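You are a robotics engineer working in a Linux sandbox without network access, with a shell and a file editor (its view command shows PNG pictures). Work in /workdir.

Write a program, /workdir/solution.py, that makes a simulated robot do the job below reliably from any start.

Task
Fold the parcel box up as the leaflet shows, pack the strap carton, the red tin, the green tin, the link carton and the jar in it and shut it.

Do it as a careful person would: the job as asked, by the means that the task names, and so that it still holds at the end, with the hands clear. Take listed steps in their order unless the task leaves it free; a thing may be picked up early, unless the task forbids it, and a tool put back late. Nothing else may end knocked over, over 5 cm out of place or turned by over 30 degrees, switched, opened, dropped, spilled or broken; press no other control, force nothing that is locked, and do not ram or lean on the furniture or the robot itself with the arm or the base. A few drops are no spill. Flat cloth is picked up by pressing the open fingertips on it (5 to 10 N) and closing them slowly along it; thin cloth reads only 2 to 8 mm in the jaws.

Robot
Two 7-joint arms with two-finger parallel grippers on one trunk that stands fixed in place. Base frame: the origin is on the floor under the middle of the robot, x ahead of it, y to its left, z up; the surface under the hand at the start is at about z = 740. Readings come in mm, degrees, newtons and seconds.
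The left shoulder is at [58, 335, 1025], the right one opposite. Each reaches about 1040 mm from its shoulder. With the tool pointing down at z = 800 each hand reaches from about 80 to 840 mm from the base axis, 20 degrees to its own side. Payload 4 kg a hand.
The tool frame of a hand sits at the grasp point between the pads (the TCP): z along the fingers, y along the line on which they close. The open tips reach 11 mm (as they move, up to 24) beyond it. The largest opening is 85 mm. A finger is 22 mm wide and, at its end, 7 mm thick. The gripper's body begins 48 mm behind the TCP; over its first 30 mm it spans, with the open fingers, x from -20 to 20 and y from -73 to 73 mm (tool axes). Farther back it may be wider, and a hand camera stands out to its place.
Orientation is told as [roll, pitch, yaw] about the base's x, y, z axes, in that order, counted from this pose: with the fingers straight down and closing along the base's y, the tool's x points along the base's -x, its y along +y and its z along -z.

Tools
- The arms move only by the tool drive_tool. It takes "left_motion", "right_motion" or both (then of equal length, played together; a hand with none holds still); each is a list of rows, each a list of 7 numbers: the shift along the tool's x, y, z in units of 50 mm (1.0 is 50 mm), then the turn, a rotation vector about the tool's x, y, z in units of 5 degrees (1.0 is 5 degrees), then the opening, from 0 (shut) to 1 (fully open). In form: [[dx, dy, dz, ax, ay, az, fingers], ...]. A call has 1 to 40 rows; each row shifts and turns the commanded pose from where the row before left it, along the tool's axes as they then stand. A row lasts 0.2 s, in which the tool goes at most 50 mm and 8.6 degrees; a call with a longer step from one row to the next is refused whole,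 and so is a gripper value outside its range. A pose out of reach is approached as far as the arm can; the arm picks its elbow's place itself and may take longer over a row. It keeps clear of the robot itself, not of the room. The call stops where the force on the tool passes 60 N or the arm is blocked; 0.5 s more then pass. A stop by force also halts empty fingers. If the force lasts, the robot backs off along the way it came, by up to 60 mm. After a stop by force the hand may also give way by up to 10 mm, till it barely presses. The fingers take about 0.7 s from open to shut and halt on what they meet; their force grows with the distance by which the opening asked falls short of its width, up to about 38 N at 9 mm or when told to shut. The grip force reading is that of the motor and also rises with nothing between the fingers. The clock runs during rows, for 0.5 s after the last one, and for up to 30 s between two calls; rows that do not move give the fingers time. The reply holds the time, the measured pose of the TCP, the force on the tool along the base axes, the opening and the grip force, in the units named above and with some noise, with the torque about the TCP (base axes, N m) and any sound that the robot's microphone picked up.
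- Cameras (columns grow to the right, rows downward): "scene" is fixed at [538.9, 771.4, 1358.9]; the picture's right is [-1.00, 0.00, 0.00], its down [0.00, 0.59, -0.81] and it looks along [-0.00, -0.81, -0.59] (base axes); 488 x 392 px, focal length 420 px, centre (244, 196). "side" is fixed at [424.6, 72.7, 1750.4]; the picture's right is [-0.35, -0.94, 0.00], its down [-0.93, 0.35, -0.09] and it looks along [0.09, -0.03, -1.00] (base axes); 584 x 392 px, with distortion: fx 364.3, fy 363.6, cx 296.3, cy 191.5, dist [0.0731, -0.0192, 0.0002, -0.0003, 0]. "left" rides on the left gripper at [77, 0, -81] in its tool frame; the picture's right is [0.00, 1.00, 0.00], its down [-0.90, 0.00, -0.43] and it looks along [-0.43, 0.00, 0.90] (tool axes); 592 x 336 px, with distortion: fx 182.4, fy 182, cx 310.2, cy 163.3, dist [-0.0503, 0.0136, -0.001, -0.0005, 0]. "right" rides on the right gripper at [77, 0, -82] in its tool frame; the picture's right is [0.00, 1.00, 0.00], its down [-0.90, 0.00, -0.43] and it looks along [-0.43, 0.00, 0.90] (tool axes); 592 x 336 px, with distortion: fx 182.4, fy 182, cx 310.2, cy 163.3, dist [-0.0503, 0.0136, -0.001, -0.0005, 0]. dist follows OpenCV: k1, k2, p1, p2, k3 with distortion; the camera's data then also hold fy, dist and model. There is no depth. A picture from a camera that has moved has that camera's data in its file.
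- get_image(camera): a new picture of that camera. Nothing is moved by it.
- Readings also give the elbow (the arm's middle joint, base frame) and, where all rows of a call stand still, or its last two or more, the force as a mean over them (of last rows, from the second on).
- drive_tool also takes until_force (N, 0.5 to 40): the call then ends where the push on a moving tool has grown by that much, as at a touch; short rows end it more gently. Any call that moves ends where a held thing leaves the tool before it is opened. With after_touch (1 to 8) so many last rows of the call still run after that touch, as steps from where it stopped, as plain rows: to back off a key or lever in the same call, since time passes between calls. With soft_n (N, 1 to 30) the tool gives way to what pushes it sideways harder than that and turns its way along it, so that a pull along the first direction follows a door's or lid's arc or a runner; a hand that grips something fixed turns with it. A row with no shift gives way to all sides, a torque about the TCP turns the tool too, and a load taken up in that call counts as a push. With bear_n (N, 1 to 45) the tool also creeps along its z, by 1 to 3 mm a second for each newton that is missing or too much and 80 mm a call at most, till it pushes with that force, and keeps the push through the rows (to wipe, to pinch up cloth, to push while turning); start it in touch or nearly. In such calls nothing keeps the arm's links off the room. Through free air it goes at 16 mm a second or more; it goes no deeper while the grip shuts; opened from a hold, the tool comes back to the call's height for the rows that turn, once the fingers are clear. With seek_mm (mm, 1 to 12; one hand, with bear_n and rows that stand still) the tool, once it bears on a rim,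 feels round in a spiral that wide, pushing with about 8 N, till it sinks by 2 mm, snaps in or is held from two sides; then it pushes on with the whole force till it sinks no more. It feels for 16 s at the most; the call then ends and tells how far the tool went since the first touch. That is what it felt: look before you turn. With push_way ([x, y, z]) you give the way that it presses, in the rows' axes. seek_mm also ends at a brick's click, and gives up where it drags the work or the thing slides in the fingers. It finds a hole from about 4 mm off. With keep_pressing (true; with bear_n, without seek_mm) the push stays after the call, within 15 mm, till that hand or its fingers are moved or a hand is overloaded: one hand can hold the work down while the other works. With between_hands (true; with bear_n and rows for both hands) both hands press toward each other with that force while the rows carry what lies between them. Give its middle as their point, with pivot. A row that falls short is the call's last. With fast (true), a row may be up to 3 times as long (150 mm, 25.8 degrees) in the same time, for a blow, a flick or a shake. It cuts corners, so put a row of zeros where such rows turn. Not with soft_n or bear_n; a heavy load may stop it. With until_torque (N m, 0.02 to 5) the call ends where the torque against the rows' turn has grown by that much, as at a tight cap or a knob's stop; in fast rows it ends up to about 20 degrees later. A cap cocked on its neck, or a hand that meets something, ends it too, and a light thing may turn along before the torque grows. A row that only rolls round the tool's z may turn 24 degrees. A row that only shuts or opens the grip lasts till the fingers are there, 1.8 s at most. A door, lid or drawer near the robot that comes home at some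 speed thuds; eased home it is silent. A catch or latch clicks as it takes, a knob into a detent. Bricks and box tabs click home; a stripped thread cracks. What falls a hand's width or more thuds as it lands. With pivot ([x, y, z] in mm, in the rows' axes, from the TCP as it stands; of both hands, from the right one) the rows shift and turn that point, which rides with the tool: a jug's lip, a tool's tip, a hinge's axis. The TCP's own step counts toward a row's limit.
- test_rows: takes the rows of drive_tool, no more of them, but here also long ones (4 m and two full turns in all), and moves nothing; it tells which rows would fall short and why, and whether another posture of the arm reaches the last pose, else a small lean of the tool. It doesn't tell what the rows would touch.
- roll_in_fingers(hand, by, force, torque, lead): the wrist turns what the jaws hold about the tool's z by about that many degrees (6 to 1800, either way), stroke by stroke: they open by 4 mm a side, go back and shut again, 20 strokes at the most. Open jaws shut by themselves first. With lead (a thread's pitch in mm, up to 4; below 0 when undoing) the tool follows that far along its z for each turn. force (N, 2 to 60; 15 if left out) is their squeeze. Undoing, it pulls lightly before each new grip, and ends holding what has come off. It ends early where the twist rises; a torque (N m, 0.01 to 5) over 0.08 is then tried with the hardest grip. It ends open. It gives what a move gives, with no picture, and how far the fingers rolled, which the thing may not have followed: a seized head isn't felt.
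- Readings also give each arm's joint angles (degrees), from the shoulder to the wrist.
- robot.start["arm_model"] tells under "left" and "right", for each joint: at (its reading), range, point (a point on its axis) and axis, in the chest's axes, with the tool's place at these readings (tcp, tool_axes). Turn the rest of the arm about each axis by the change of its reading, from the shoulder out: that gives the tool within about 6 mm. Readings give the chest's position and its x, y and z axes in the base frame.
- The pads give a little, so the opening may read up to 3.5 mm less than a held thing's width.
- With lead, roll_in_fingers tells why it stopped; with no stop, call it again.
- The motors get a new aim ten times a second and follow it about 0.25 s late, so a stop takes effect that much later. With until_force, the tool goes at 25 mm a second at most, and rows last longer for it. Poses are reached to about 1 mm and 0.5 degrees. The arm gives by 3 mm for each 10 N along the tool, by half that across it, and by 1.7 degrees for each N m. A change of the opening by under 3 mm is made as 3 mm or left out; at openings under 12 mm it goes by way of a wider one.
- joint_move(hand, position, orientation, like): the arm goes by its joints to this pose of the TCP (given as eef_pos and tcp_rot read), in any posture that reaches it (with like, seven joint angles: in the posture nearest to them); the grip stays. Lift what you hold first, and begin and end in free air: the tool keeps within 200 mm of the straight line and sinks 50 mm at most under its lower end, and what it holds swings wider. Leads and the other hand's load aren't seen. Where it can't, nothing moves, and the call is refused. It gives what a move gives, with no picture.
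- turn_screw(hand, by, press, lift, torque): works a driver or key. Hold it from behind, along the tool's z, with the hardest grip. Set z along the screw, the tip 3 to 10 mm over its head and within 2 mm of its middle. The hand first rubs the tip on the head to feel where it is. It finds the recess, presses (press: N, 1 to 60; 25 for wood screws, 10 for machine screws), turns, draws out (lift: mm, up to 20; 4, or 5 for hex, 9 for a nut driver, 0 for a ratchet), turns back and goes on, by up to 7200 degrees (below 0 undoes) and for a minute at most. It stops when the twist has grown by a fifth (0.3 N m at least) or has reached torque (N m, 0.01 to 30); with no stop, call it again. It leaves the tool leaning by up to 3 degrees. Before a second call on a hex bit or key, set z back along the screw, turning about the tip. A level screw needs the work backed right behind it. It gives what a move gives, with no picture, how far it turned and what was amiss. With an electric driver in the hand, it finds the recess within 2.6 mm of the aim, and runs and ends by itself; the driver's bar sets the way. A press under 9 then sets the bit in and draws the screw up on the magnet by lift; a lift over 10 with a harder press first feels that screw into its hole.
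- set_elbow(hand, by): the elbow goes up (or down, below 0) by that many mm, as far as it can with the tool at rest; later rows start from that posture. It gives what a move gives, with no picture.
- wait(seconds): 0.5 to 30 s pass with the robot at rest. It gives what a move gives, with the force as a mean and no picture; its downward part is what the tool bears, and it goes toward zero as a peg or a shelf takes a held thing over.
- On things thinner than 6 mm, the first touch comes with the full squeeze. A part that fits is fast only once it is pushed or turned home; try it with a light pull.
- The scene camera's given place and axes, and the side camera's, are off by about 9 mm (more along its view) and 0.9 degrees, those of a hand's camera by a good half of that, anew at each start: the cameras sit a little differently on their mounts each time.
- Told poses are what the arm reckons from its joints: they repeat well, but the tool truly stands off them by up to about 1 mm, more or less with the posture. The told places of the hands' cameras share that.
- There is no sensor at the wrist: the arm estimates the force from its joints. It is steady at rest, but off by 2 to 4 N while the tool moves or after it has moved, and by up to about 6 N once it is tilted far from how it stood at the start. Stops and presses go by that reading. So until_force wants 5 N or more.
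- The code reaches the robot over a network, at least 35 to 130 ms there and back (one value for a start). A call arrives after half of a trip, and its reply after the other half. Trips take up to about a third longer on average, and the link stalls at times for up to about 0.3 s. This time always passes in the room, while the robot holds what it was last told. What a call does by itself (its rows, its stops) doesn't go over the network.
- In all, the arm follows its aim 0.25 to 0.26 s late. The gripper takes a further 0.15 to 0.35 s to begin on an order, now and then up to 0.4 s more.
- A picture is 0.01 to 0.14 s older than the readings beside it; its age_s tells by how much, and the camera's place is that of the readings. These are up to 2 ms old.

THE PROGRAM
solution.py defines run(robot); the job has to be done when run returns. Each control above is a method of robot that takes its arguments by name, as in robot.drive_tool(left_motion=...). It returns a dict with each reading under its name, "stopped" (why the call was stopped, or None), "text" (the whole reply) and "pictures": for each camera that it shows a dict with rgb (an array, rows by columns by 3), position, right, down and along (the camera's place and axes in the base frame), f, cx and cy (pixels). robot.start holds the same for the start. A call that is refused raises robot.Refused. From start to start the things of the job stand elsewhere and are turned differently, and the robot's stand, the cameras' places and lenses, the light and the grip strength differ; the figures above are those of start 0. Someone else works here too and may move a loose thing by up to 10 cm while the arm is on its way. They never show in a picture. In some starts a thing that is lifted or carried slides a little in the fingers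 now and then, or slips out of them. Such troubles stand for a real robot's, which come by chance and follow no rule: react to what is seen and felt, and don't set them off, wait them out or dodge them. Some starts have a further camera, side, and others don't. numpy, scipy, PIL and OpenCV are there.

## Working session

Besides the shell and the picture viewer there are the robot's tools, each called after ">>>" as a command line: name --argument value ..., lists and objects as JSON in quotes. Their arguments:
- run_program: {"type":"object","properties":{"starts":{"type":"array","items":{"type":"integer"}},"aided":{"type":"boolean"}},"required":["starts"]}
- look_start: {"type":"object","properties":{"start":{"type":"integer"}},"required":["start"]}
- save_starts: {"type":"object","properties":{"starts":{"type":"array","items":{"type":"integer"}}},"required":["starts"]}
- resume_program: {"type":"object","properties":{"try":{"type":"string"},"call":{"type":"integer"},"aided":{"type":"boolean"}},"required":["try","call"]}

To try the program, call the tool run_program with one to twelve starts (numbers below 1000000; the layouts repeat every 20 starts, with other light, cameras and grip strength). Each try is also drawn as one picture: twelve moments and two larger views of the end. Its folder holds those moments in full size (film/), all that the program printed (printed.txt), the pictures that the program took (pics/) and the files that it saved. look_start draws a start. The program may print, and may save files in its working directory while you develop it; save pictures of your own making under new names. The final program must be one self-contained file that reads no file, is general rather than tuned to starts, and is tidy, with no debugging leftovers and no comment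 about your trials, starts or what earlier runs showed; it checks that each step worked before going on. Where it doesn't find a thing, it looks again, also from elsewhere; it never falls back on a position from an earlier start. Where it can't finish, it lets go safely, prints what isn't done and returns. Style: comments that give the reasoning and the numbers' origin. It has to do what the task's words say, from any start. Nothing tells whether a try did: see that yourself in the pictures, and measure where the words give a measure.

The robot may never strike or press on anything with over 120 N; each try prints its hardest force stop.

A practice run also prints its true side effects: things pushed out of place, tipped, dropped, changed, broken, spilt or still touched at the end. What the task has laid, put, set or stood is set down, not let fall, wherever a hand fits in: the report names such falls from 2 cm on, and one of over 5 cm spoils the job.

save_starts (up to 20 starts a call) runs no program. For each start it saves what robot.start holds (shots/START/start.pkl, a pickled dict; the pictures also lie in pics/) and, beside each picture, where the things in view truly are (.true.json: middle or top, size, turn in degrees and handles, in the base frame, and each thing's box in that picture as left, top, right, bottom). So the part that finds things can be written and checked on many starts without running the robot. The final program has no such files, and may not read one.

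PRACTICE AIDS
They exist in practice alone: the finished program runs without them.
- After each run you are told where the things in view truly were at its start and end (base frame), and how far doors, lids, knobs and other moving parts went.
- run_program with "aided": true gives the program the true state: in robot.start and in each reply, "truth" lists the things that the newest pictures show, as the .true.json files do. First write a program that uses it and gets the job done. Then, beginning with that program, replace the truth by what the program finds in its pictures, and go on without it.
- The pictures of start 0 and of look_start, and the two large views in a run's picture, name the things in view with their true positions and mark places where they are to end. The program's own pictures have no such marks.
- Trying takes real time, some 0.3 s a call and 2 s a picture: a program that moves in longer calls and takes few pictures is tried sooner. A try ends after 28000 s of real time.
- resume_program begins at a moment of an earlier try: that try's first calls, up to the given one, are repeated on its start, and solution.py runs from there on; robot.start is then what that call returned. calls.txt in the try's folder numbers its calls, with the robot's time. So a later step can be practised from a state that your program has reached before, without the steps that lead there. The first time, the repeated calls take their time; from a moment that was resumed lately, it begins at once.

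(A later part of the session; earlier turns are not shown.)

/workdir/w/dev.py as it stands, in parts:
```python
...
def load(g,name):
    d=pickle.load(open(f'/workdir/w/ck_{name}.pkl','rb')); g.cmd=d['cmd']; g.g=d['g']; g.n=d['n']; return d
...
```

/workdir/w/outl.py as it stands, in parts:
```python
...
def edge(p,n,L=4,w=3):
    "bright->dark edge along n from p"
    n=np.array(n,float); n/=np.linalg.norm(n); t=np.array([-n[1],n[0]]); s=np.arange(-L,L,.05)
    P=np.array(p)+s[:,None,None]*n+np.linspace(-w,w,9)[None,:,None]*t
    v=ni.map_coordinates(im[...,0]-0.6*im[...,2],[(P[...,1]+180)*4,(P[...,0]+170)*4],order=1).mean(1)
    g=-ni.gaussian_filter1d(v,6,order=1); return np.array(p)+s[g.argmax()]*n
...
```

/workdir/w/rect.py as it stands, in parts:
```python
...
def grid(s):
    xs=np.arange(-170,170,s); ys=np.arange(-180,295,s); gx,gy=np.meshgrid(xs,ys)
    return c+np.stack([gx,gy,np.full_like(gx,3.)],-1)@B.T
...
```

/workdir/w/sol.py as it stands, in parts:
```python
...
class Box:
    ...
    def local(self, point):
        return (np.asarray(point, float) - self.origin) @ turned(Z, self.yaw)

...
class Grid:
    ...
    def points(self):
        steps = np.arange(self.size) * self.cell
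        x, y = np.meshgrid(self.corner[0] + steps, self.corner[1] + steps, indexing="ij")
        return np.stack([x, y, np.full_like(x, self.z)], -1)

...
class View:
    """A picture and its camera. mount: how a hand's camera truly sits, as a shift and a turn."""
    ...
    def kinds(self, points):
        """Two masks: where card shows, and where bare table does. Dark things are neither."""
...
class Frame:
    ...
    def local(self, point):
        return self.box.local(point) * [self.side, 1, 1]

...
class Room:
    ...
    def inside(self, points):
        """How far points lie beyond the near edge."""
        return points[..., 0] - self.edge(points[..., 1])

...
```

```bash
cd /workdir/w; cat dv.py; d=$(ls -d /workdir/runs/085_start24*); echo $d; ls $d; grep -v "held thing left the tool\|changed by as much as was asked" $d/log.txt | cut -c1-230 | head -90
```

```text
"dev wrapper: records pictures and truth, checkpoints, logs"
import sys,pickle,os,traceback,numpy as np
sys.path.insert(0,'/workdir/w')
import sol, dev
from sol import *
np.set_printoptions(precision=1,suppress=True,linewidth=200)
class Spy:
    def __init__(s,robot): s.r=robot; s.start=robot.start; s.Refused=robot.Refused; s.n=0; s.pics=[]; s.J=[]; s.T={}; s.note(robot.start); s.job=None
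    def note(s,r):
        s.fresh={t['name']:t for t in r.get('truth',[])}; s.T.update(s.fresh)
    def __getattr__(s,k):
        f=getattr(s.r,k)
        def g(**kw):
            s.n+=1; r=f(**kw)
            if k=='get_image':
                s.note(r); j=s.job
                s.pics.append(dict(r['pictures'][kw['camera']],cam=kw['camera'],truth=r.get('truth'),n=s.n,mount=j and j.mounts.get(kw['camera'],np.zeros(6)).copy(),box=j and j.box and j.box.but(),aim=j and dict(j.rig.aim)))
            else:
                s.J.append((s.n,k,{h:(r[h+'_joint angles'],r[h+'_elbow'],r[h+'_eef_pos'],r[h+'_tcp_rot']) for h in HANDS}))
                x=[l for l in r['text'].split('\n') if not l.startswith(('time_s','left_','right_','chest','left joints','right joints','stops so far','hardest press'))]
                if x: log('   TXT',s.n,' / '.join(x)[:230])
            return r
        return g
    def dump(s): pickle.dump(s.pics,open('pics.pkl','wb')); pickle.dump(s.J,open('J.pkl','wb'))
LOG=[]; HIDE=['back ear']
def log(*a): LOG.append(' '.join(str(x) for x in a)); open('log.txt','w').write('\n'.join(LOG)+'\n')
def short(n): return (n if isinstance(n,str) else ''.join(w[0] for w in n[0].split()).upper()+'-+'[n[1]>0])
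def tname(n):
    if isinstance(n,str): return 'parcel box '+{'front':'front wall','top':'wall top','inner':'inner wall','back':'back wall','lid':'lid','flap':'lid flap'}[n]
    return 'parcel box '+('right ' if n[1]>0 else 'left ')+{'wing':'lid wing'}.get(n[0],n[0])
def state(j,spy,only=None):
    b=j.box; t=spy.fresh.get('parcel box'); s=f'box {b.origin[:2]} {b.yaw:.1f}'
    if t: s+=f" err {b.local(t['centre'])[:2]} {wrap(t['yaw']-b.yaw):.1f}"
    for n,a in b.angles.items():
        tr=spy.fresh.get(tname(n))
        if (only and n in only) or (tr and abs(tr['now']-a)>4): s+=f" {short(n)}={a:.0f}({tr['now']:.0f})" if tr else f" {short(n)}={a:.0f}"
    return s
def make(robot,cls,ck=None):
    spy=Spy(robot); j=cls(Rig(spy)); spy.job=j; j.spy=spy; j.skip=0
    if ck:
        d=pickle.load(open(ck,'rb')); j.__dict__.update(d['job']); j.rig.aim=d['aim']; spy.n=d['n']; j.skip=d['k']
    j.k=0
    read,attempt=j.read,j.attempt
    def read2(views,*a,**k):
        doubts=j.doubts; b,s=read(views,*a,**k); old=j.box; j.box=b; log(f'  pic{len(spy.pics)-1} n{spy.n} share {s:.2f}',state(j,spy,doubts)); j.box=old; return b,s
    def attempt2(what,step,*a):
        j.k+=1
        if j.k<=j.skip: return
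        pickle.dump(dict(job={k:v for k,v in j.__dict__.items() if k not in('rig','spy','skip','k') and not callable(v) and k!='views'},aim=j.rig.aim,n=spy.n,k=j.k-1),open(f'ck{j.k}.pkl','wb'))
        log(f'STEP {j.k} call {spy.n} t={j.rig.last["time_s"]:.0f}',what,[x for x in a if isinstance(x,int)])
        def step2(*b):
            if b[-1]: log(' RETRY',b[-1])
            try: return step(*b)
            except Hitch as e: log(' HITCH',e,[l.strip() for l in traceback.format_exc().split('\n') if 'sol.py' in l][-4:-1]); raise
        return attempt(what,step2,*a)
    j.read,j.attempt=read2,attempt2
    if hasattr(j,'packed'): j.packed={[t for t in THINGS if t.name==k.name][0]:v for k,v in j.packed.items()}
    def tr(th,foot,yaw):
        t=spy.T.get(th.name); return f"{foot[:2]} {yaw:.0f}"+(f" err {(foot-t['centre'])[:2]} {0 if th.round else wrap(2*(yaw-t['yaw']))/2:.0f} tilt {t['tilt']} z {t['foot_top_z'][0]-740:.0f}" if t else '')
    if hasattr(j,'find'):
        find,plan,inb=j.find,j.plan,j.in_box
        def find2(th,n): r=find(th,n); log('  find',tr(th,*r)); return r
        def plan2(th,f,y): r=plan(th,f,y); log('  plan',f[:2],r); return r
        def inb2(th,v):
            r=inb(th,v); t=spy.fresh.get(th.name); log(f'  inbox pic{len(spy.pics)-1}',bool(r),t and f"off {j.box.local(t['centre'])[:2]-th.place} {round(wrap(2*(t['yaw']-j.box.yaw-th.turn))/2)*(not th.round)} tilt {t['tilt']}"); return r
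        j.find,j.plan,j.in_box=find2,plan2,inb2
        me=Thing.measure
        def me2(th,v,f,y): r=me(th,v,f,y); log(f'  measure pic{len(spy.pics)-1}',tr(th,*r)); return r
        if not hasattr(Thing,'spied'): Thing.measure=me2; Thing.spied=1
    return j
def guard(j,f):
    try: f()
    except Hitch as e: log('FAILED',e); print('FAILED',e)
    finally: j.spy.dump()
    try:
        for h in HANDS: j.withdraw(h)
    except Hitch as e: log('HITCH at end',e)
    log('END',j.rig.last['time_s'])
def peek(j,tag,frame=None,cams=('scene',),hands=HANDS):
    "true angles, box place and forces now"
    T={}
    for c in cams:
        r=j.spy.get_image(camera=c); T.update({t['name']:t for t in r.get('truth',[])})
    b=frame.box if frame else j.box; t=T.get('parcel box'); s=f'  {tag} n{j.spy.n}'
    for h in hands:
        p=j.rig.pose(h).tip; F=j.rig.force(h)@turned(Z,b.yaw); L=b.local(p)
        if frame: L=L*[frame.side,1,1]; F=F*[frame.side,1,1]
        if L[2]<140: s+=f' {h[0]}{L} F{F}'+(f' g{j.rig.gap(h):.1f}' if j.rig.gap(h)>2 else '')
    if t: s+=f" | {b.local(t['centre'])} {wrap(t['yaw']-b.yaw):.1f} t{t['tilt']}"
    for n in PATTERN:
        if n!='base' and n[0]!='tab':
            tr=T.get(tname(n))
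            if tr and abs(tr['now'])>1 and n[0] not in HIDE: s+=f" {short(n)}={tr['now']:.0f}"
    log(s)
def trace(j,frame,want=lambda p:p[2]<70,split=3,cams=('scene',),limit=None):
    mv=j.rig.move; n0=j.spy.n
    def move(h,*w,**k):
        if not want(frame.local(w[-1].tip)): return mv(h,*w,**k)
        parts=[[p] for p in w] if len(w)<=split else [w]
        for p in parts:
            mv(h,*p,**k); peek(j,frame.local(p[-1].tip),frame,cams)
        if limit and j.spy.n>n0+limit: raise SystemExit
    j.rig.move=move
def upto(j,f):
    def stop(*a): raise SystemExit
    j.locate=stop
    try: f()
    except SystemExit: pass
    except Hitch as e: log('HITCH',e)
/workdir/runs/085_start24
J.pkl
calls.txt
ck1.pkl
ck10.pkl
ck11.pkl
ck12.pkl
ck2.pkl
ck3.pkl
ck4.pkl
ck5.pkl
ck6.pkl
ck7.pkl
ck8.pkl
ck9.pkl
film
film.png
log.txt
pics
pics.pkl
printed.txt
solution.py
   TXT 11 right hand out of reach, approached as far as the arm can: row 1
   TXT 23 left hand out of reach, approached as far as the arm can: row 1
STEP 1 call 25 t=84 folding a side [-1]
   TXT 26 left hand out of reach, approached as far as the arm can: row 1
  pic9 n51 share 1.00 box [461.5  -7.8] 236.1 err [-0.4 -0.9] -0.1 S-=86 FE-=-11 BE-=-12
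STEP 2 call 51 t=145 folding a side [1]
   TXT 71 left hand out of reach, approached as far as the arm can: row 1
  pic11 n76 share 1.00 box [463.8  -6.9] 235.7 err [-0.9 -0.3] 0.3 S+=86(86) FE+=0(-13) BE+=-12(-13)
STEP 3 call 76 t=206 folding two ears [1]
   TXT 91 right hand out of reach, approached as far as the arm can: row 1
  pic13 n103 share 1.00 box [465.6  -7.5] 235.5 err [-0.1 -0.8] 0.5 S+=87(86) FE+=87(82) BE+=82(85)
STEP 4 call 103 t=287 folding two ears [-1]
   TXT 126 right hand out of reach, approached as far as the arm can: row 1
  pic15 n130 share 1.00 box [466.4  -6.7] 235.6 err [-0.9  0.1] 0.4 S-=87 FE-=87 BE-=83(84) FE+=87(80)
STEP 5 call 130 t=375 sliding the box [440]
  pic19 n140 share 1.00 box [466.6  -6.2] 235.5 err [-0.3  0.2] 0.5
  pic21 n150 share 1.00 box [508.7  -6.3] 269.7 err [-1.3  0.3] 0.3 FE+=87(80)
STEP 6 call 150 t=416 folding the front []
   TXT 155 right hand out of reach, approached as far as the arm can: row 1
   TXT 178 right hand out of reach, approached as far as the arm can: row 1
   TXT 182 heard: click, click
   TXT 187 left hand out of reach, approached as far as the arm can: row 1
  pic23 n192 share 1.00 box [510.6  -9.3] 269.9 err [-1.3 -0.6] 0.1 front=90(89)
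STEP 7 call 192 t=517 sliding the box [410]
  pic27 n202 share 0.98 box [510.   -8.4] 269.9 err [-0.4  0. ] 0.1
   TXT 209 right hand out of reach, approached as far as the arm can: row 1
  pic29 n213 share 1.00 box [409.6  -8. ] 270.1 err [-1.  -0.6] -0.1
STEP 8 call 213 t=560 folding a wing [-1]
  pic31 n239 share 0.99 box [413.9  -8.3] 270.3 err [-1.3 -0.9] -0.3 W-=96
STEP 9 call 239 t=624 folding a wing [1]
  pic33 n263 share 1.00 box [417.   -8.5] 270.4 err [-1.5 -1. ] -0.4 W+=93(93)
STEP 10 call 263 t=681 folding the flap []
   TXT 284 right hand out of reach, approached as far as the arm can: row 1
  pic35 n288 share 0.99 box [422.1  -9.1] 270.6 err [-1.1 -0.1] -0.6 flap=70(70)
STEP 11 call 288 t=743 raising the back wall []
  pic37 n313 share 1.00 box [421.6  -8.8] 270.7 err [-0.8  0.5] 0.3 back=39 lid=5(1)
STEP 12 call 313 t=816 packing the strap carton []
  find [652.6 203.1] 144 err [0.6 1.1] 1 tilt 0 z 0
  plan [652.6 203.1] ('left', 324.0, 0.0, 0)
  measure pic44 [651.7 203.1] 143 err [-0.3  1.1] -0 tilt 0 z 0
  pic45 n338 share 0.94 box [422.7  11.2] 270.4 err [19.2 -0.9] 0.6
 HITCH it came down on something ['File "/workdir/w/sol.py", line 1410, in set_down', 'File "/workdir/w/sol.py", line 1440, in stow', 'File "/workdir/w/sol.py", line 1431, in bring']
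  pic47 n350 share 0.51 box [560.7 143.9] 252.0 err [14.  -1.5] -0.0
  pic49 n354 share 0.99 box [556.2 131.4] 252.0 err [ 0.8 -1. ] -0.0
 RETRY 1
  pic50 n356 share 1.00 box [555.7 131.4] 252.0 err [ 0.6 -0.5] -0.0
  inbox pic50 False off [-56.9  92.8] 71 tilt 5
   TXT 424 right hand out of reach, approached as far as the arm can: row 1
 HITCH it was not found ['File "/workdir/w/sol.py", line 1439, in stow']
  pic82 n431 share 1.00 box [555.6 132.6] 252.0 err [ 1.7 -0.1] -0.0
 RETRY 2
  pic83 n433 share 1.00 box [555.1 131.6] 252.0 err [0.6 0.1] -0.0
  inbox pic83 False off [-56.9  93.4] 71 tilt 5
   TXT 466 left hand out of reach, approached as far as the arm can: row 1
   TXT 474 right hand out of reach, approached as far as the arm can: row 1
 HITCH it was not found ['File "/workdir/w/sol.py", line 1439, in stow']
  pic115 n509 share 1.00 box [555.8 132.6] 252.0 err [ 1.8 -0.2] -0.0
 RETRY 3
  pic116 n511 share 1.00 box [555.7 131.6] 252.0 err [ 0.8 -0.5] -0.0
  inbox pic116 False off [-56.7  92.8] 71 tilt 5
   TXT 516 left hand out of reach, approached as far as the arm can: row 1
   TXT 524 right hand out of reach, approached as far as the arm can: row 1
   TXT 560 left hand out of reach, approached as far as the arm can: row 1
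   TXT 568 right hand out of reach, approached as far as the arm can: row 1
 HITCH it was not found ['File "/workdir/w/sol.py", line 1439, in stow']
  pic148 n589 share 1.00 box [555.8 132.5] 252.0 err [ 1.7 -0.3] -0.0
 RETRY 4
  pic149 n591 share 1.00 box [555.8 131.6] 252.0 err [ 0.8 -0.6] -0.0
  inbox pic149 False off [-56.7  92.7] 71 tilt 5
   TXT 652 left hand out of reach, approached as far as the arm can: row 1
   TXT 660 right hand out of reach, approached as far as the arm can: row 1
 HITCH it was not found ['File "/workdir/w/sol.py", line 1439, in stow']
FAILED packing the strap carton did not work
END 1645.3
```

```bash
cd /workdir/w; cat show.py mont.py; d=/workdir/runs/085_start24; sed -n 325,352p $d/calls.txt | cut -c1-200; python3 - <<'F'
import pickle,sys
sys.path.insert(0,'/workdir/w')
import sol,numpy as np
P=pickle.load(open('/workdir/runs/085_start24/pics.pkl','rb'))
for i in range(36,48):
    t={x['name']:x for x in P[i]['truth'] or []}
    b=t.get('parcel box'); s=t.get('strap carton')
    print(i,P[i]['n'],P[i]['cam'],b and (b['centre'],b['yaw']), s and s['centre'])
J=pickle.load(open('/workdir/runs/085_start24/J.pkl','rb'))
for n,k,d in J:
    if 328<=n<=348: print(n,k,d['left'][2],d['left'][3])
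F
```

```text
"show.py run idx... : pictures with card/bare classes"
import sys,glob,pickle
from sol import *
d=sorted(glob.glob(f'/workdir/runs/{sys.argv[1]}*'))[-1]; P=pickle.load(open(d+'/pics.pkl','rb'))
T=[]
for i in map(int,sys.argv[2:]):
    p=P[i]; v=View(p,740.); w,t,l=v.warmth,v.tint,v.light
    im=np.asarray(p['rgb']).copy(); r=np.log(im[...,0]+6.)-np.log(im[...,2]+6.); a=np.polyfit(w.ravel(),r.ravel(),1); print(i,p['cam'],'cool,span',a[::-1].round(2))
    k=np.stack([np.clip(w,0,1.5)*170,np.clip(t*2+.5,0,1)*255,np.clip(1-w,0,1)*255],-1).astype(np.uint8)
    T.append(np.vstack([im,k]))
cv2.imwrite('/workdir/w/a.png',cv2.resize(np.hstack(T),None,fx=.7,fy=.7,interpolation=cv2.INTER_AREA)[...,::-1])
import sys,glob,os
from PIL import Image, ImageDraw
# mont.py run cols scale pattern [l t r b]
d=sorted(glob.glob('/workdir/runs/*'))[-1] if sys.argv[1]=='.' else glob.glob(f'/workdir/runs/{sys.argv[1]}*')[0]
cols=int(sys.argv[2]); s=float(sys.argv[3])
fs=sorted(f for p in sys.argv[4].split(',') for f in glob.glob(f'{d}/{p}.png'))
ims=[Image.open(f).convert('RGB') for f in fs]
if len(sys.argv)>5: ims=[i.crop(tuple(int(a) for a in sys.argv[5:9])) for i in ims]
ims=[i.resize((int(i.width*s),int(i.height*s)),Image.BICUBIC) for i in ims]
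w=max(i.width for i in ims); h=max(i.height for i in ims)
M=Image.new('RGB',(w*min(cols,len(ims)),h*((len(ims)+cols-1)//cols)))
for k,(i,f) in enumerate(zip(ims,fs)):
    ImageDraw.Draw(i).text((3,3),os.path.basename(f)[:-4],fill=(255,255,0)); M.paste(i,((k%cols)*w,(k//cols)*h))
M.save('/workdir/w/a.png'); print(M.size,len(fs))
325 839.5 s get_image
326 843.5 s drive_tool
327 843.5 s get_image
328 852.8 s drive_tool
329 856.9 s drive_tool
330 858.0 s wait
331 858.1 s get_image
332 859.4 s drive_tool
333 861.7 s drive_tool
334 863.7 s drive_tool
335 865.1 s drive_tool
336 867.9 s drive_tool
337 871.0 s drive_tool
338 871.1 s get_image
339 872.1 s drive_tool
340 873.7 s drive_tool
341 874.7 s drive_tool
342 878.7 s drive_tool
343 879.5 s drive_tool
344 881.2 s drive_tool
345 882.8 s drive_tool
346 883.7 s drive_tool
347 887.7 s drive_tool
348 887.8 s get_image
349 890.2 s drive_tool
350 890.3 s get_image
351 893.7 s drive_tool
352 893.8 s get_image
36 311 right ([422.0, -8.0, 741.0], -89.0) [652.0, 202.0, 749.0]
37 313 right ([422.0, -8.0, 741.0], -89.0) [652.0, 202.0, 749.0]
38 316 left ([422.0, -8.0, 741.0], -89.0) [652.0, 202.0, 749.0]
39 318 left ([422.0, -8.0, 741.0], -89.0) [652.0, 202.0, 749.0]
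40 320 left ([422.0, -8.0, 741.0], -89.0) [652.0, 202.0, 749.0]
41 323 right ([422.0, -8.0, 741.0], -89.0) [652.0, 202.0, 749.0]
42 325 right ([422.0, -8.0, 741.0], -89.0) [652.0, 202.0, 749.0]
43 327 right ([422.0, -8.0, 741.0], -89.0) [652.0, 202.0, 749.0]
44 331 left ([422.0, -8.0, 741.0], -89.0) [652.0, 202.0, 749.0]
45 338 left ([422.0, -8.0, 741.0], -89.0) [397.0, 30.0, 809.0]
46 348 left ([555.0, 131.0, 741.0], -108.0) [652.0, 202.0, 793.0]
47 350 left ([555.0, 131.0, 741.0], -108.0) [652.0, 202.0, 793.0]
328 drive_tool [380.1, 438.9, 983.6] [0.0, 0.1, -179.9]
329 drive_tool [652.6, 202.4, 833.1] [0.1, -0.2, 144.2]
330 wait [652.8, 202.4, 833.6] [0.0, -0.1, 144.2]
332 drive_tool [652.1, 202.6, 807.9] [0.0, -0.2, 143.2]
333 drive_tool [652.1, 202.2, 763.4] [0.0, -0.2, 143.2]
334 drive_tool [651.5, 202.4, 767.0] [0.1, -0.2, 143.2]
335 drive_tool [651.2, 202.3, 826.3] [0.1, -0.2, 143.2]
336 drive_tool [418.2, 198.4, 826.8] [0.0, -0.1, 143.2]
337 drive_tool [397.1, 29.8, 826.6] [-0.1, 0.2, 91.1]
339 drive_tool [399.7, 50.1, 827.4] [0.0, 0.1, 90.6]
340 drive_tool [398.7, 50.0, 811.0] [0.2, -0.1, 90.6]
341 drive_tool [399.1, 49.9, 826.9] [0.1, 0.0, 90.6]
342 drive_tool [652.3, 203.3, 826.1] [0.1, 0.2, 142.8]
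343 drive_tool [652.3, 203.3, 826.0] [0.1, 0.2, 142.8]
344 drive_tool [652.6, 202.6, 811.1] [0.1, 0.2, 142.8]
345 drive_tool [652.5, 202.8, 807.4] [0.1, 0.2, 142.8]
346 drive_tool [652.5, 202.7, 822.3] [0.1, 0.2, 142.8]
347 drive_tool [455.3, -58.7, 1064.0] [0.0, -0.1, 179.9]
```

View /workdir/runs/085_start24/film.png

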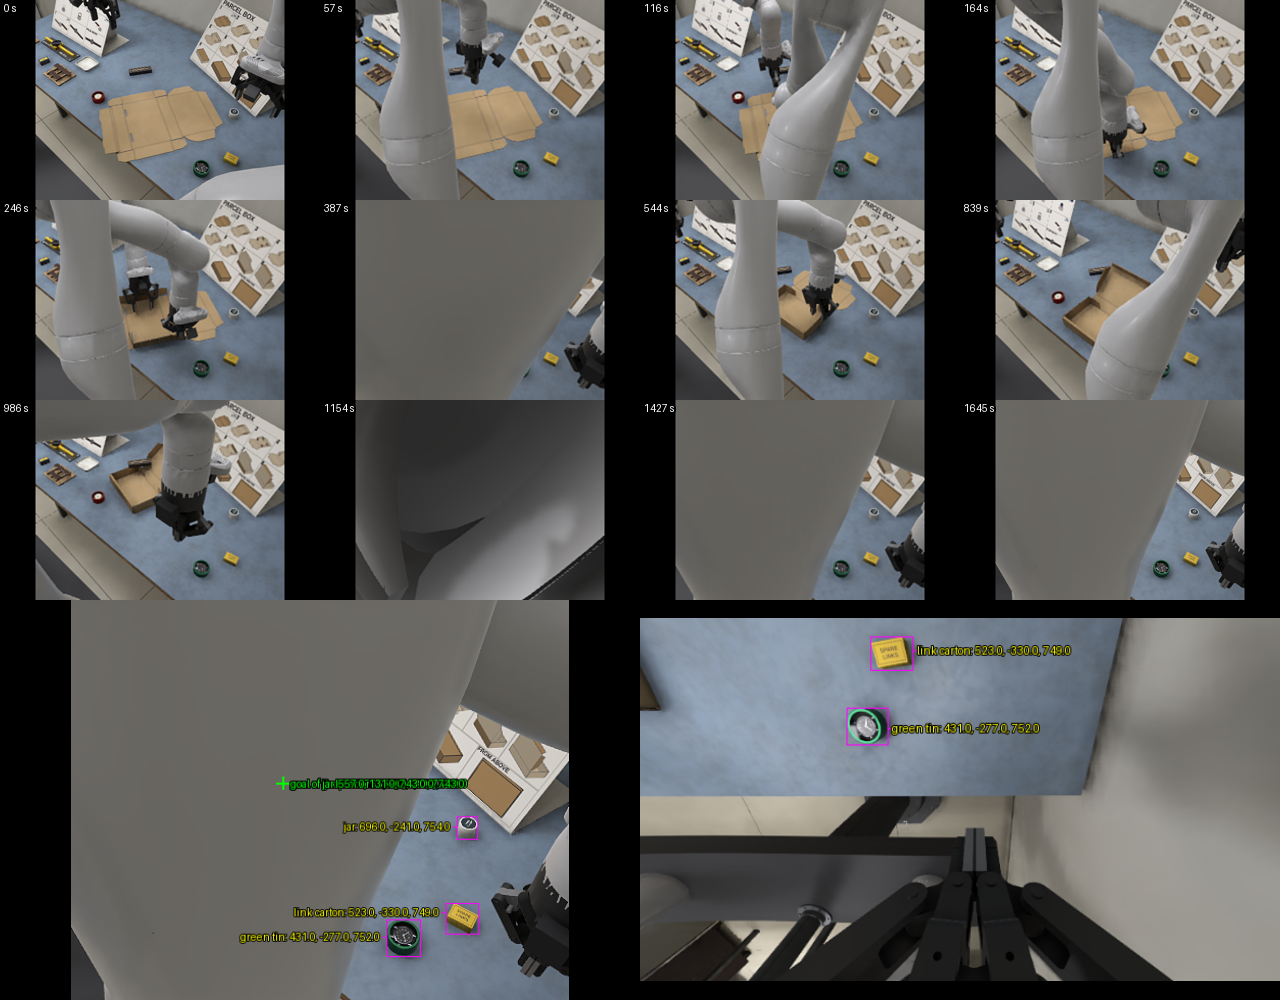

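```bash
cd /workdir/w; for s in 35 36; do d=/workdir/runs/085_start$s; echo == $s; grep -v "held thing left the tool\|changed by as much as was asked\|row 1$" $d/log.txt | cut -c1-230 | head -40; done; python3 - <<'F'
import pickle,sys
sys.path.insert(0,'/workdir/w')
import sol,numpy as np,cv2
P=pickle.load(open('/workdir/runs/085_start24/pics.pkl','rb'))
cv2.imwrite('/workdir/w/a.png',np.hstack([P[44]['rgb'],P[45]['rgb']])[...,::-1])
F
```

```text
== 35
STEP 1 call 25 t=68 folding a side [-1]
  pic9 n53 share 1.00 box [438.1  56.5] 264.7 err [ 0.5 -0. ] -0.7 S-=89(87) FE-=-18(-18) BE-=-18(-18)
STEP 2 call 53 t=133 folding a side [1]
  pic11 n78 share 1.00 box [438.1  56.8] 264.7 err [-0.2 -0.1] 0.3 S+=88(87) FE+=-18 BE+=-17(-18)
STEP 3 call 78 t=196 folding two ears [1]
  pic13 n105 share 1.00 box [439.1  57. ] 264.7 err [ 0.  -0.1] -0.7 S+=89(88) FE+=88(84) BE+=82(83)
STEP 4 call 105 t=282 folding two ears [-1]
  pic15 n130 share 1.00 box [440.7  57.7] 264.7 err [-0.3 -0.7] -0.7 S-=89(88) FE-=87(83) BE-=87(84) FE+=88(84)
STEP 5 call 130 t=361 sliding the box [440]
  pic19 n139 share 1.00 box [440.6  57.4] 264.7 err [-0.6 -0.7] -0.7 FE+=89(84)
  pic21 n151 share 1.00 box [459.5  -3.8] 269.9 err [-0.8  0.5] 0.1 FE+=89(84)
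STEP 6 call 151 t=407 folding the front []
   TXT 181 heard: click, click
  pic23 n192 share 0.99 box [459.   -5.9] 270.3 err [-0.9  0. ] -0.3 front=90(89)
STEP 7 call 192 t=508 sliding the box [410]
  pic27 n202 share 1.00 box [459.7  -5.1] 270.0 err [-0.1 -0.7] -0.0
   TXT 205 stopped in row 4 (right hand): the force on the tool passed its limit at 60 N (the readings are from after the stop); the commanded pose is now the measured one
 HITCH stopped in row 4 (right hand): the force on the tool passed its limit at 60 N (the readings are from after the stop); the commanded pose is now the measured one ['File "/workdir/w/sol.py", line 1073, in slide']
  pic29 n211 share 1.00 box [458.2  -4.2] 270.1 err [-0.2 -0.2] -0.1
 RETRY 1
  pic33 n221 share 1.00 box [458.7  -3.6] 269.9 err [ 0.4 -0.7] 0.1
  pic35 n233 share 1.00 box [408.3  -2.4] 269.9 err [-0.4  0.7] 0.1
STEP 8 call 233 t=588 folding a wing [-1]
  pic37 n259 share 0.99 box [411.4  -2.6] 269.9 err [-0.6 -0.4] 0.1 W-=95
STEP 9 call 259 t=653 folding a wing [1]
  pic39 n285 share 0.99 box [414.6  -2.9] 269.8 err [-0.9 -0.6] 0.2 W+=94(94)
STEP 10 call 285 t=713 folding the flap []
  pic41 n309 share 0.99 box [419.4  -2.5] 270.1 err [-0.5  0.6] -0.1 flap=70(71)
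STEP 11 call 309 t=774 raising the back wall []
  pic43 n338 share 1.00 box [419.7  -2.1] 270.4 err [-0.1  0.3] -0.4 back=43 lid=0(0)
STEP 12 call 338 t=851 packing the strap carton []
  find [601.3 276.9] 24 err [ 2.3 -0.1] 3 tilt 0 z 0
  plan [601.3 276.9] ('left', 24.0, 0.0, 0)
 HITCH it is no longer where it was ['File "/workdir/w/sol.py", line 1439, in stow']
  pic52 n363 share 1.00 box [419.7  -2.2] 270.4 err [-0.2  0.3] -0.4
 RETRY 1
  pic53 n365 share 0.99 box [419.6  -1.9] 270.3 err [0.1 0.4] -0.3
  inbox pic53 False off [-255.4  130.9] -71 tilt 0
  find [528.8 295.1] 18 err [2.8 1.1] -1 tilt 0 z 0
  plan [528.8 295.1] ('left', 18.0, 0.0, 0)
== 36
STEP 1 call 26 t=68 folding a side [-1]
  pic9 n54 share 0.99 box [ 394.8 -112.2] 267.7 err [-0.3  2.2] 0.3 S-=88 FE-=-18 BE-=-16
STEP 2 call 54 t=132 folding a side [1]
  pic11 n79 share 1.00 box [ 396.3 -112.2] 267.5 err [-0.3  1.7] -0.5 S+=120(88) FE+=6(-22) BE+=3(-22)
STEP 3 call 79 t=191 folding two ears [1]
   TXT 94 stopped in row 7 (right hand): the force on the tool passed its limit at 69 N (the readings are from after the stop); the commanded pose is now the measured one
 HITCH stopped in row 7 (right hand): the force on the tool passed its limit at 69 N (the readings are from after the stop); the commanded pose is now the measured one ['File "/workdir/w/sol.py", line 1007, in fold_ears']
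  pic13 n102 share 1.00 box [ 397.6 -113.6] 267.5 err [-0.7  1.4] -0.5 S+=105(72) FE+=87(82) BE+=21(-17)
 RETRY 1
   TXT 110 stopped in row 8 (right hand): the force on the tool passed its limit at 66 N (the readings are from after the stop); the commanded pose is now the measured one
 HITCH stopped in row 8 (right hand): the force on the tool passed its limit at 66 N (the readings are from after the stop); the commanded pose is now the measured one ['File "/workdir/w/sol.py", line 1007, in fold_ears']
  pic15 n117 share 0.99 box [ 398.6 -114.4] 267.6 err [-0.5  1.4] 0.4 S+=105(72) FE+=87(82) BE+=21(-17)
 RETRY 2
   TXT 125 stopped in row 8 (right hand): the force on the tool passed its limit at 65 N (the readings are from after the stop); the commanded pose is now the measured one
 HITCH stopped in row 8 (right hand): the force on the tool passed its limit at 65 N (the readings are from after the stop); the commanded pose is now the measured one ['File "/workdir/w/sol.py", line 1007, in fold_ears']
  pic17 n132 share 1.00 box [ 399.  -115.1] 267.6 err [-0.2  2. ] 0.4 S+=105(72) FE+=87(82) BE+=21(-17)
 RETRY 3
   TXT 140 stopped in row 8 (right hand): the force on the tool passed its limit at 65 N (the readings are from after the stop); the commanded pose is now the measured one
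 HITCH stopped in row 8 (right hand): the force on the tool passed its limit at 65 N (the readings are from after the stop); the commanded pose is now the measured one ['File "/workdir/w/sol.py", line 1007, in fold_ears']
  pic19 n147 share 1.00 box [ 399.5 -115.7] 267.7 err [-0.8  1.5] 0.3 S+=105(72) FE+=87(82) BE+=24(-17)
 RETRY 4
   TXT 156 stopped in row 7 (right hand): the force on the tool passed its limit at 67 N (the readings are from after the stop); the commanded pose is now the measured one
 HITCH stopped in row 7 (right hand): the force on the tool passed its limit at 67 N (the readings are from after the stop); the commanded pose is now the measured one ['File "/workdir/w/sol.py", line 1007, in fold_ears']
FAILED folding two ears did not work
END 378.5
```

View /workdir/w/a.png

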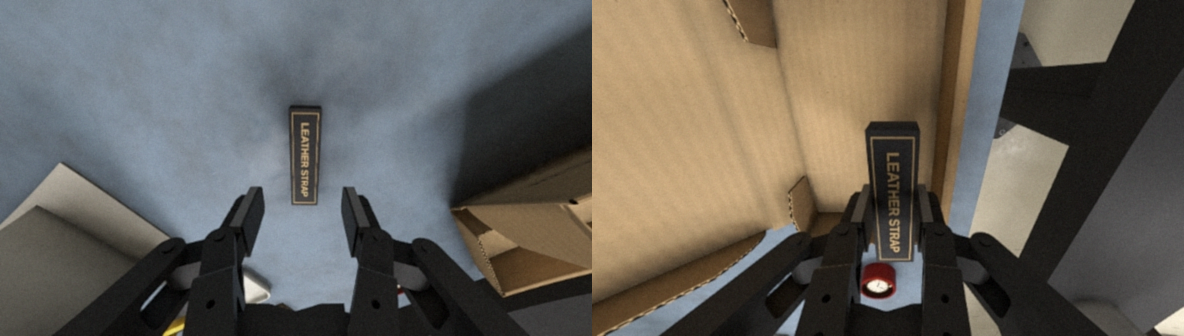

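```bash
cd /workdir/w; cat > ov.py <<'F'
"ov.py run idx... : pictures with the model outline (red) and classes"
import sys,glob,pickle
from sol import *
d=sorted(glob.glob(f'/workdir/runs/{sys.argv[1]}*'))[-1]; P=pickle.load(open(d+'/pics.pkl','rb'))
T=[]
for i in map(int,sys.argv[2:]):
    p=P[i]; v=View(p,740.,p['mount']); w,t,l=np.nan_to_num(v.warmth,nan=.4),v.tint,v.light
    im=np.asarray(p['rgb']).copy()
    card=(w>.68)&(w<2.1)&(abs(t)<.3)&(l>-1.1); bare=(w<.24)&(abs(t)<.14)&(l>-.8)&(l<.6)
    k=np.zeros_like(im); k[card]=(230,170,60); k[bare]=(60,90,230)
    print(i,p['cam'],p['box'] and p['box'].local(v.eye).round())
    T.append(np.vstack([im,k]))
cv2.imwrite('/workdir/w/a.png',np.hstack(T)[...,::-1])
F
python3 ov.py 085_start36 10 11; python3 - <<'F'
import pickle
J=pickle.load(open('/workdir/runs/085_start35/J.pkl','rb'))
for n,k,d in J:
    if 200<=n<=207: print(n,k,d['right'][2],d['right'][3],d['right'][0])
P=pickle.load(open('/workdir/runs/085_start35/pics.pkl','rb'))
for i in (27,28,29):
  print([(t['name'][11:],t.get('now')) for t in P[i]['truth'] if 'now' in t])
F
sed -n 1070,1074p /workdir/runs/085_start35/../../w/sol.py
```

```text
10 right [-72.  85. 302.]
11 right [ 69.  85. 302.]
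201 drive_tool [515.0, -45.2, 1039.2] [0.1, -0.1, 180.0] [48.2, 33.9, 31.6, 64.4, -17.0, 86.1, -19.9]
203 drive_tool [469.1, -112.3, 821.4] [0.1, -0.1, 180.0] [45.3, 38.4, 26.4, 101.4, -22.6, 45.7, -7.7]
204 drive_tool [469.7, -111.3, 790.4] [0.3, -0.1, 179.9] [44.9, 41.9, 25.8, 102.3, -25.3, 41.9, -5.7]
205 drive_tool [470.9, -110.9, 792.1] [0.0, -0.2, 179.9] [44.5, 41.7, 25.5, 102.1, -25.4, 42.1, -5.5]
206 drive_tool [471.2, -110.7, 791.8] [0.1, -0.2, 179.9] [44.5, 41.8, 25.6, 102.0, -25.4, 42.2, -5.6]
207 drive_tool [471.1, -111.0, 806.0] [0.0, -0.2, 179.9] [45.0, 40.2, 26.2, 101.6, -24.4, 44.0, -6.3]
[('right back ear', 82.8), ('wall top', 91.3), ('right side', 89.5), ('left back ear', 84.2), ('back wall', -0.0)]
[('left side', 89.9), ('wall top', 91.3), ('left back ear', 84.1), ('left front ear', 89.5), ('inner wall', 87.7), ('front wall', 89.3), ('back wall', 0.0)]
[('right side', 89.8), ('wall top', 91.3), ('right back ear', 82.8), ('right front ear', 89.5), ('inner wall', 87.7), ('front wall', 89.3), ('back wall', 0.0)]
            return frame.pose(SIDE_X, 10, z, frame.ahead, gap=gap)
        self.travel(hand, grip(0, 60, 36))
        self.rig.move(hand, grip(0, gap=36), step=12)
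        self.rig.move(hand, grip(0), still=4)
        self.rig.move(hand, *[grip(t) for t in np.linspace(0.2, 1, 5)], step=10, still=1)
```

View /workdir/w/a.png

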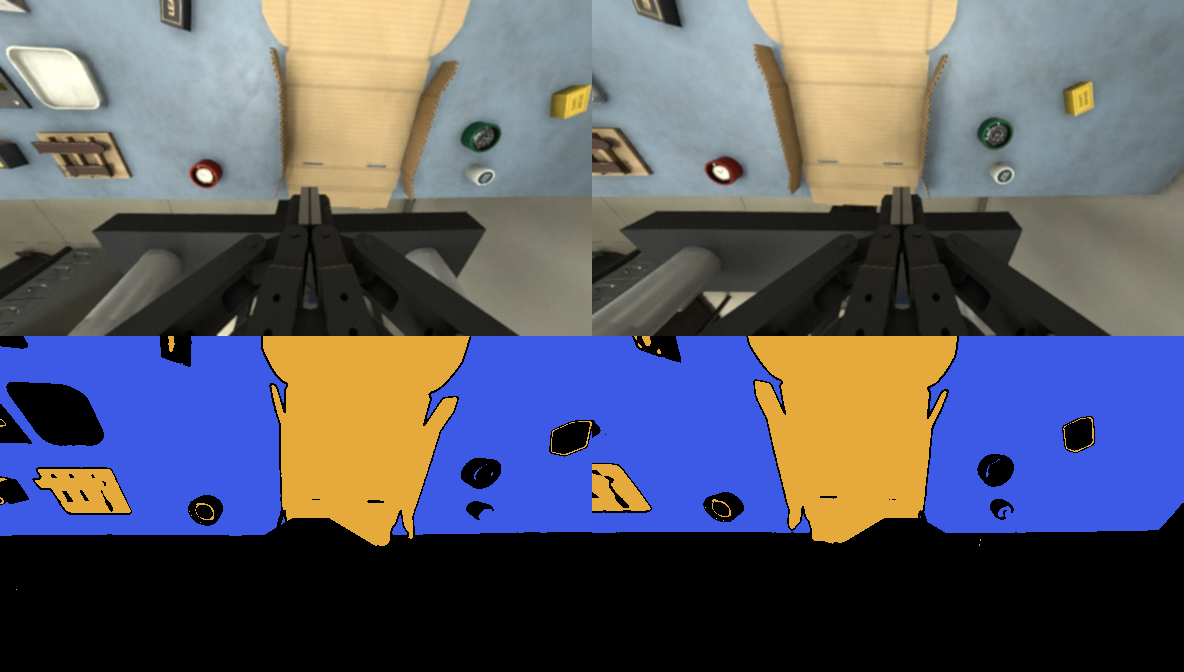

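```bash
cd /workdir/w; python3 - <<'F'
import pickle,glob
from sol import *
for d in sorted(glob.glob('/workdir/runs/08[05]*')):
    try: c=pickle.load(open(d+'/ck2.pkl','rb'))
    except Exception as e: print(d,e); continue
    print(d[-12:],c['job']['room'].edge.coeffs.round(3), c['job']['box'].origin.round())
c=pickle.load(open('/workdir/runs/085_start36/ck2.pkl','rb')); r=c['job']['room']
P=pickle.load(open('/workdir/runs/085_start36/pics.pkl','rb'))
pts=r.grid.points(); bare=np.zeros(pts.shape[:2],bool)
for p in P[:8]:
    bare|=View(p,740.,c['job']['mounts'][p['cam']],None,0).kinds(pts)[1]
im=np.zeros((*bare.shape,3),np.uint8); im[bare]=(200,90,60); im[abs(r.inside(pts))<3]=(0,0,255)
cv2.imwrite('a.png',cv2.resize(im[::-1,::-1],None,fx=2,fy=2))
F
```

```text
/080_start20 [308.] [448.  90. 740.]
/080_start21 [9.00000e-03 2.58209e+02] [ 498. -124.  740.]
/080_start23 [356.] [579. -26. 740.]
/080_start24 [308.] [461.  -8. 740.]
/080_start27 [-9.00000e-03  3.57465e+02] [567. -54. 740.]
/080_start28 [204.] [425. -94. 740.]
/080_start29 [1.80000e-02 3.07469e+02] [530. -85. 740.]
/080_start30 [-9.00000e-03  2.05926e+02] [353.  40. 740.]
/085_start21 [-9.00000e-03  2.57416e+02] [ 503. -126.  740.]
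/085_start24 [308.] [462.  -8. 740.]
/085_start31 [9.00000e-03 2.57996e+02] [405. -51. 740.]
/085_start32 [308.] [468. -71. 740.]
/085_start33 [-9.00000e-03  2.58173e+02] [446.  90. 740.]
/085_start35 [260.] [438.  56. 740.]
/085_start36 [ -0.832 347.172] [ 395. -112.  740.]
```

View /workdir/w/a.png

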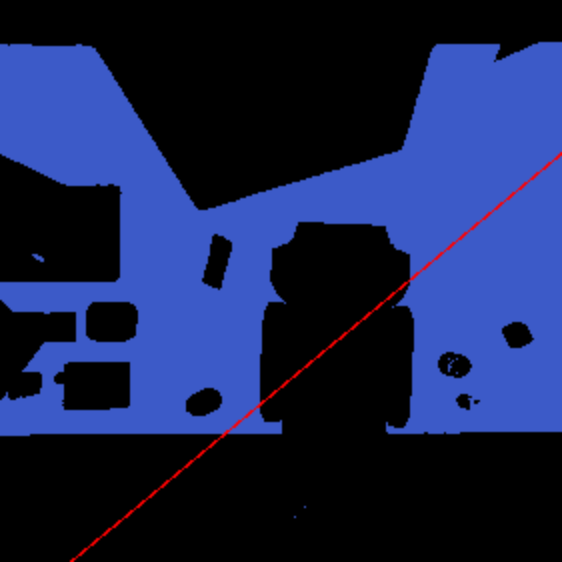

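```bash
cd /workdir/w; python3 - <<'F'
import pickle,cv2,numpy as np
P=pickle.load(open('/workdir/runs/085_start35/pics.pkl','rb'))
for i in (0,19,21,23,27,28,29,33,35):
  print(i,P[i]['n'],[(t['name'],t['centre'],t['tilt']) for t in P[i]['truth'] if t['name'] in('jar','green tin','link carton','parcel box')])
cv2.imwrite('a.png',np.hstack([P[27]['rgb'],P[29]['rgb']])[...,::-1])
F
```

```text
0 9 [('parcel box', [437.0, 56.0, 741.0], 0), ('green tin', [501.0, -251.0, 752.0], 0), ('link carton', [364.0, -200.0, 749.0], 0), ('jar', [454.0, -135.0, 754.0], 0)]
19 139 [('parcel box', [440.0, 58.0, 741.0], 0), ('green tin', [501.0, -251.0, 752.0], 0), ('link carton', [364.0, -200.0, 749.0], 0), ('jar', [454.0, -135.0, 754.0], 0)]
21 151 [('parcel box', [460.0, -3.0, 742.0], 0), ('green tin', [501.0, -251.0, 752.0], 0), ('link carton', [364.0, -200.0, 749.0], 0), ('jar', [454.0, -135.0, 754.0], 0)]
23 192 [('parcel box', [459.0, -5.0, 742.0], 0), ('green tin', [501.0, -251.0, 752.0], 0), ('link carton', [364.0, -200.0, 749.0], 0), ('jar', [454.0, -135.0, 754.0], 0)]
27 202 [('parcel box', [459.0, -5.0, 742.0], 0), ('green tin', [501.0, -251.0, 752.0], 0), ('link carton', [364.0, -200.0, 749.0], 0), ('jar', [454.0, -135.0, 754.0], 0)]
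28 209 [('parcel box', [458.0, -4.0, 742.0], 0), ('green tin', [501.0, -251.0, 752.0], 0), ('link carton', [364.0, -200.0, 749.0], 0), ('jar', [455.0, -139.0, 754.0], 0)]
29 211 [('parcel box', [458.0, -4.0, 742.0], 0), ('green tin', [501.0, -251.0, 752.0], 0), ('link carton', [364.0, -200.0, 749.0], 0), ('jar', [455.0, -139.0, 754.0], 0)]
33 221 [('parcel box', [458.0, -4.0, 742.0], 0), ('green tin', [501.0, -251.0, 752.0], 0), ('link carton', [364.0, -200.0, 749.0], 0), ('jar', [455.0, -139.0, 754.0], 0)]
35 233 [('parcel box', [409.0, -2.0, 742.0], 0), ('green tin', [501.0, -251.0, 752.0], 0), ('link carton', [364.0, -200.0, 749.0], 0), ('jar', [406.0, -141.0, 754.0], 0)]
```

View /workdir/w/a.png

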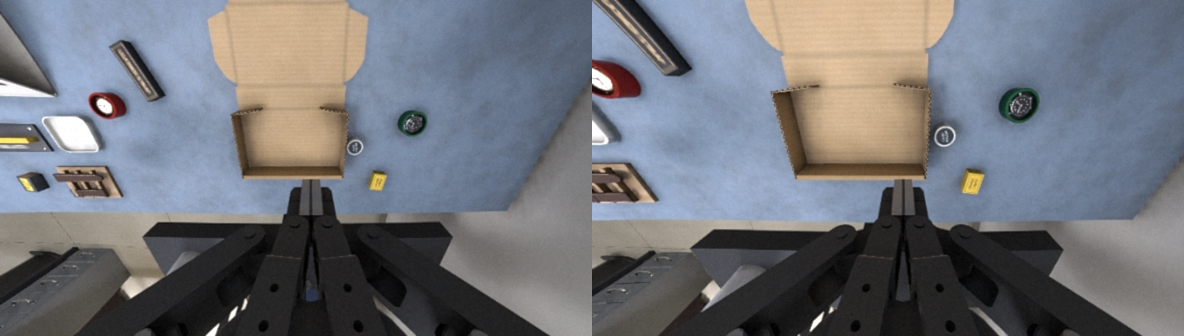

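```bash
cd /workdir/w; for d in /workdir/runs/08[05]*; do echo -n "${d: -7}: "; grep -v TXT $d/log.txt | grep -A1 "measure" | grep share | sed -E 's/.*share ([0-9.]+) .*err \[ *([-0-9.]+) +([-0-9.]+) *\] ([-0-9.]+).*/\1(\2,\3,\4)/' | tr '\n' ' '; echo; done; grep -h "HITCH" /workdir/runs/08[05]*/log.txt | cut -c1-60 | sort | uniq -c; for d in /workdir/runs/08[05]*; do echo -n "${d: -7}: "; grep -c "" $d/printed.txt | tr '\n' ' '; grep -h "^STEP\|RETRY" $d/log.txt | grep -B1 RETRY | grep STEP | cut -d' ' -f6- | tr '\n' ';'; echo; done
```

```text
start20: 0.96(-1.,-2.2,0.2) 1.00(0.5,0.7,-0.0) 1.00(-1.7,1.5,-0.2) 1.00(-1.4,2.2,-0.2) 1.00(-0.7,-0.7,-0.2) 
start21: 0.91(0.1,1.4,-0.0) 0.95(1.1,1.7,-0.1) 0.98(-0.6,1.3,0.2) 0.98(-0.7,-0.7,0.2) 0.99(0.,-0.5,0.2) 
start23: 0.89(-0.3,-0.8,0.3) 0.93(1.3,1.,0.3) 0.99(-0.7,0.3,0.4) 1.00(-0.5,-1.3,0.4) 1.00(-0.4,-1.,0.4) 
start24: 1.00(-1.4,1.1,0.2) 1.00(-1.7,0.8,0.1) 0.95(-0.8,-0.8,0.4) 0.97(-0.4,0.3,0.2) 0.99(-2.1,-0.6,0.2) 1.00(-1.9,0.,0.2) 0.00(-1.2,-0.1,0.1) 
start27: 0.94(0.5,-0.2,0.2) 0.95(1.1,1.6,0.0) 0.95(-0.3,1.4,0.1) 0.99(0.7,-1.3,0.2) 1.00(-0.2,-1.5,0.3) 
start28: 0.98(-0.6,-1.4,-0.2) 0.99(-0.5,-0.5,-0.2) 1.00(-1.1,0.5,-0.3) 0.99(-1.3,0.6,-0.3) 1.00(-0.9,-0.7,-0.1) 
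start29: 0.93(-0.5,0.1,0.2) 0.98(-0.4,0.3,0.2) 0.99(-0.9,0.4,0.2) 1.00(-1.6,0.8,0.2) 1.00(-0.5,-0.7,0.3) 
start30: 0.95(-0.7,0.8,-1.0) 0.98(-0.7,0.6,-1.1) 1.00(0.7,1.5,-1.0) 1.00(1.4,2.1,-0.9) 1.00(0.6,0.,-1.1) 
start21: 0.94(-0.8,1.7,-0.8) 0.98(1.2,1.1,-0.6) 0.98(-0.9,1.7,-0.4) 0.99(-0.8,-1.2,-0.4) 1.00(-0.1,-0.4,-0.3) 
start24: 0.94(19.2,-0.9,0.6) 
start31: 0.98(-1.5,-0.9,0.6) 0.99(-1.1,0.4,0.5) 1.00(-1.6,-0.7,0.4) 1.00(-1.6,-0.3,0.4) 1.00(-1.1,-2.5,0.5) 
start32: 0.96(-0.4,-1.6,0.2) 0.98(-0.7,0.3,0.1) 0.99(0.1,0.4,0.1) 1.00(0.4,0.8,0.1) 0.00(0.8,0.2,0.2) 
start33: 0.94(-1.3,-0.5,-0.7) 1.00(-0.4,0.1,-0.6) 1.00(-0.5,0.5,-0.8) 1.00(0.2,0.9,-0.7) 0.98(-0.2,-1.9,-0.7) 
start35: 1.00(-0.2,-0.2,-0.1) 0.97(0.1,-1.4,-0.5) 1.00(-0.5,-0.4,-0.4) 0.99(-0.6,1.1,-0.4) 1.00(-0.4,1.4,-0.4) 1.00(-0.2,-0.7,-0.4) 
start36: 1.00(-0.7,1.4,-0.5) 0.99(-0.5,1.4,0.4) 1.00(-0.2,2.,0.4) 1.00(-0.8,1.5,0.3) 
      1  HITCH it came down on something ['File "/workdir/w/sol.py",
      5  HITCH it is no longer where it was ['File "/workdir/w/sol.p
      4  HITCH it was not found ['File "/workdir/w/sol.py", line 143
      1  HITCH stopped in row 13 (right hand): the arm was blocked (
      1  HITCH stopped in row 14 (right hand): the arm was blocked (
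      1  HITCH stopped in row 4 (right hand): the force on the tool 
      2  HITCH stopped in row 7 (right hand): the force on the tool 
      3  HITCH stopped in row 8 (right hand): the force on the tool 
      2  HITCH the fingers missed it ['File "/workdir/w/sol.py", lin
     11  HITCH the holding hand found nothing to press on ['File "/w
start20: 1 packing the jar [];
start21: 6 shutting the lid [];
start23: 7 folding the flap [];packing the red tin [];shutting the lid [];
start24: 2 sliding the box [];
start27: 3 shutting the lid [];
start28: 1 packing the link carton [];
start29: 0 
start30: 0 
start21: 0 
start24: 6 packing the strap carton [];
start31: 0 
start32: 0 folding a side [-1];
start33: 0 
start35: 2 sliding the box [410];packing the strap carton [];
start36: 6 folding two ears [1];
```

```bash
cd /workdir/w; python3 - <<'F'
import pickle,glob,numpy as np
for d in sorted(glob.glob('/workdir/runs/08[05]*')):
    P=pickle.load(open(d+'/pics.pkl','rb')); last={}; out=[]
    steps=[(int(l.split()[3]),l.split()[1]) for l in open(d+'/log.txt') if l.startswith('STEP')]
    for p in P:
        for t in p['truth'] or []:
            if t['name'] in('jar','green tin','link carton','red tin','strap carton'):
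                c=np.array(t['centre']); o=last.get(t['name'])
                if o is not None and np.linalg.norm(c-o)>3 and c[2]<756 and o[2]<756 and not (abs(c[2]-o[2])>1.5):
                    out.append(f"{t['name']} {np.linalg.norm(c-o):.0f}mm step{[s for n,s in steps if n<=p['n']][-1]}")
                last[t['name']]=c
    print(d[-11:],out)
F
```

```text
080_start20 []
080_start21 ['red tin 60mm step9', 'strap carton 12mm step12']
080_start23 []
080_start24 ['strap carton 4mm step17', 'green tin 4mm step17', 'link carton 4mm step17']
080_start27 ['red tin 98mm step9']
080_start28 ['link carton 88mm step15']
080_start29 ['strap carton 80mm step1']
080_start30 []
085_start21 []
085_start24 []
085_start31 []
085_start32 []
085_start33 []
085_start35 ['jar 4mm step7', 'jar 49mm step7', 'strap carton 75mm step12']
085_start36 []
```

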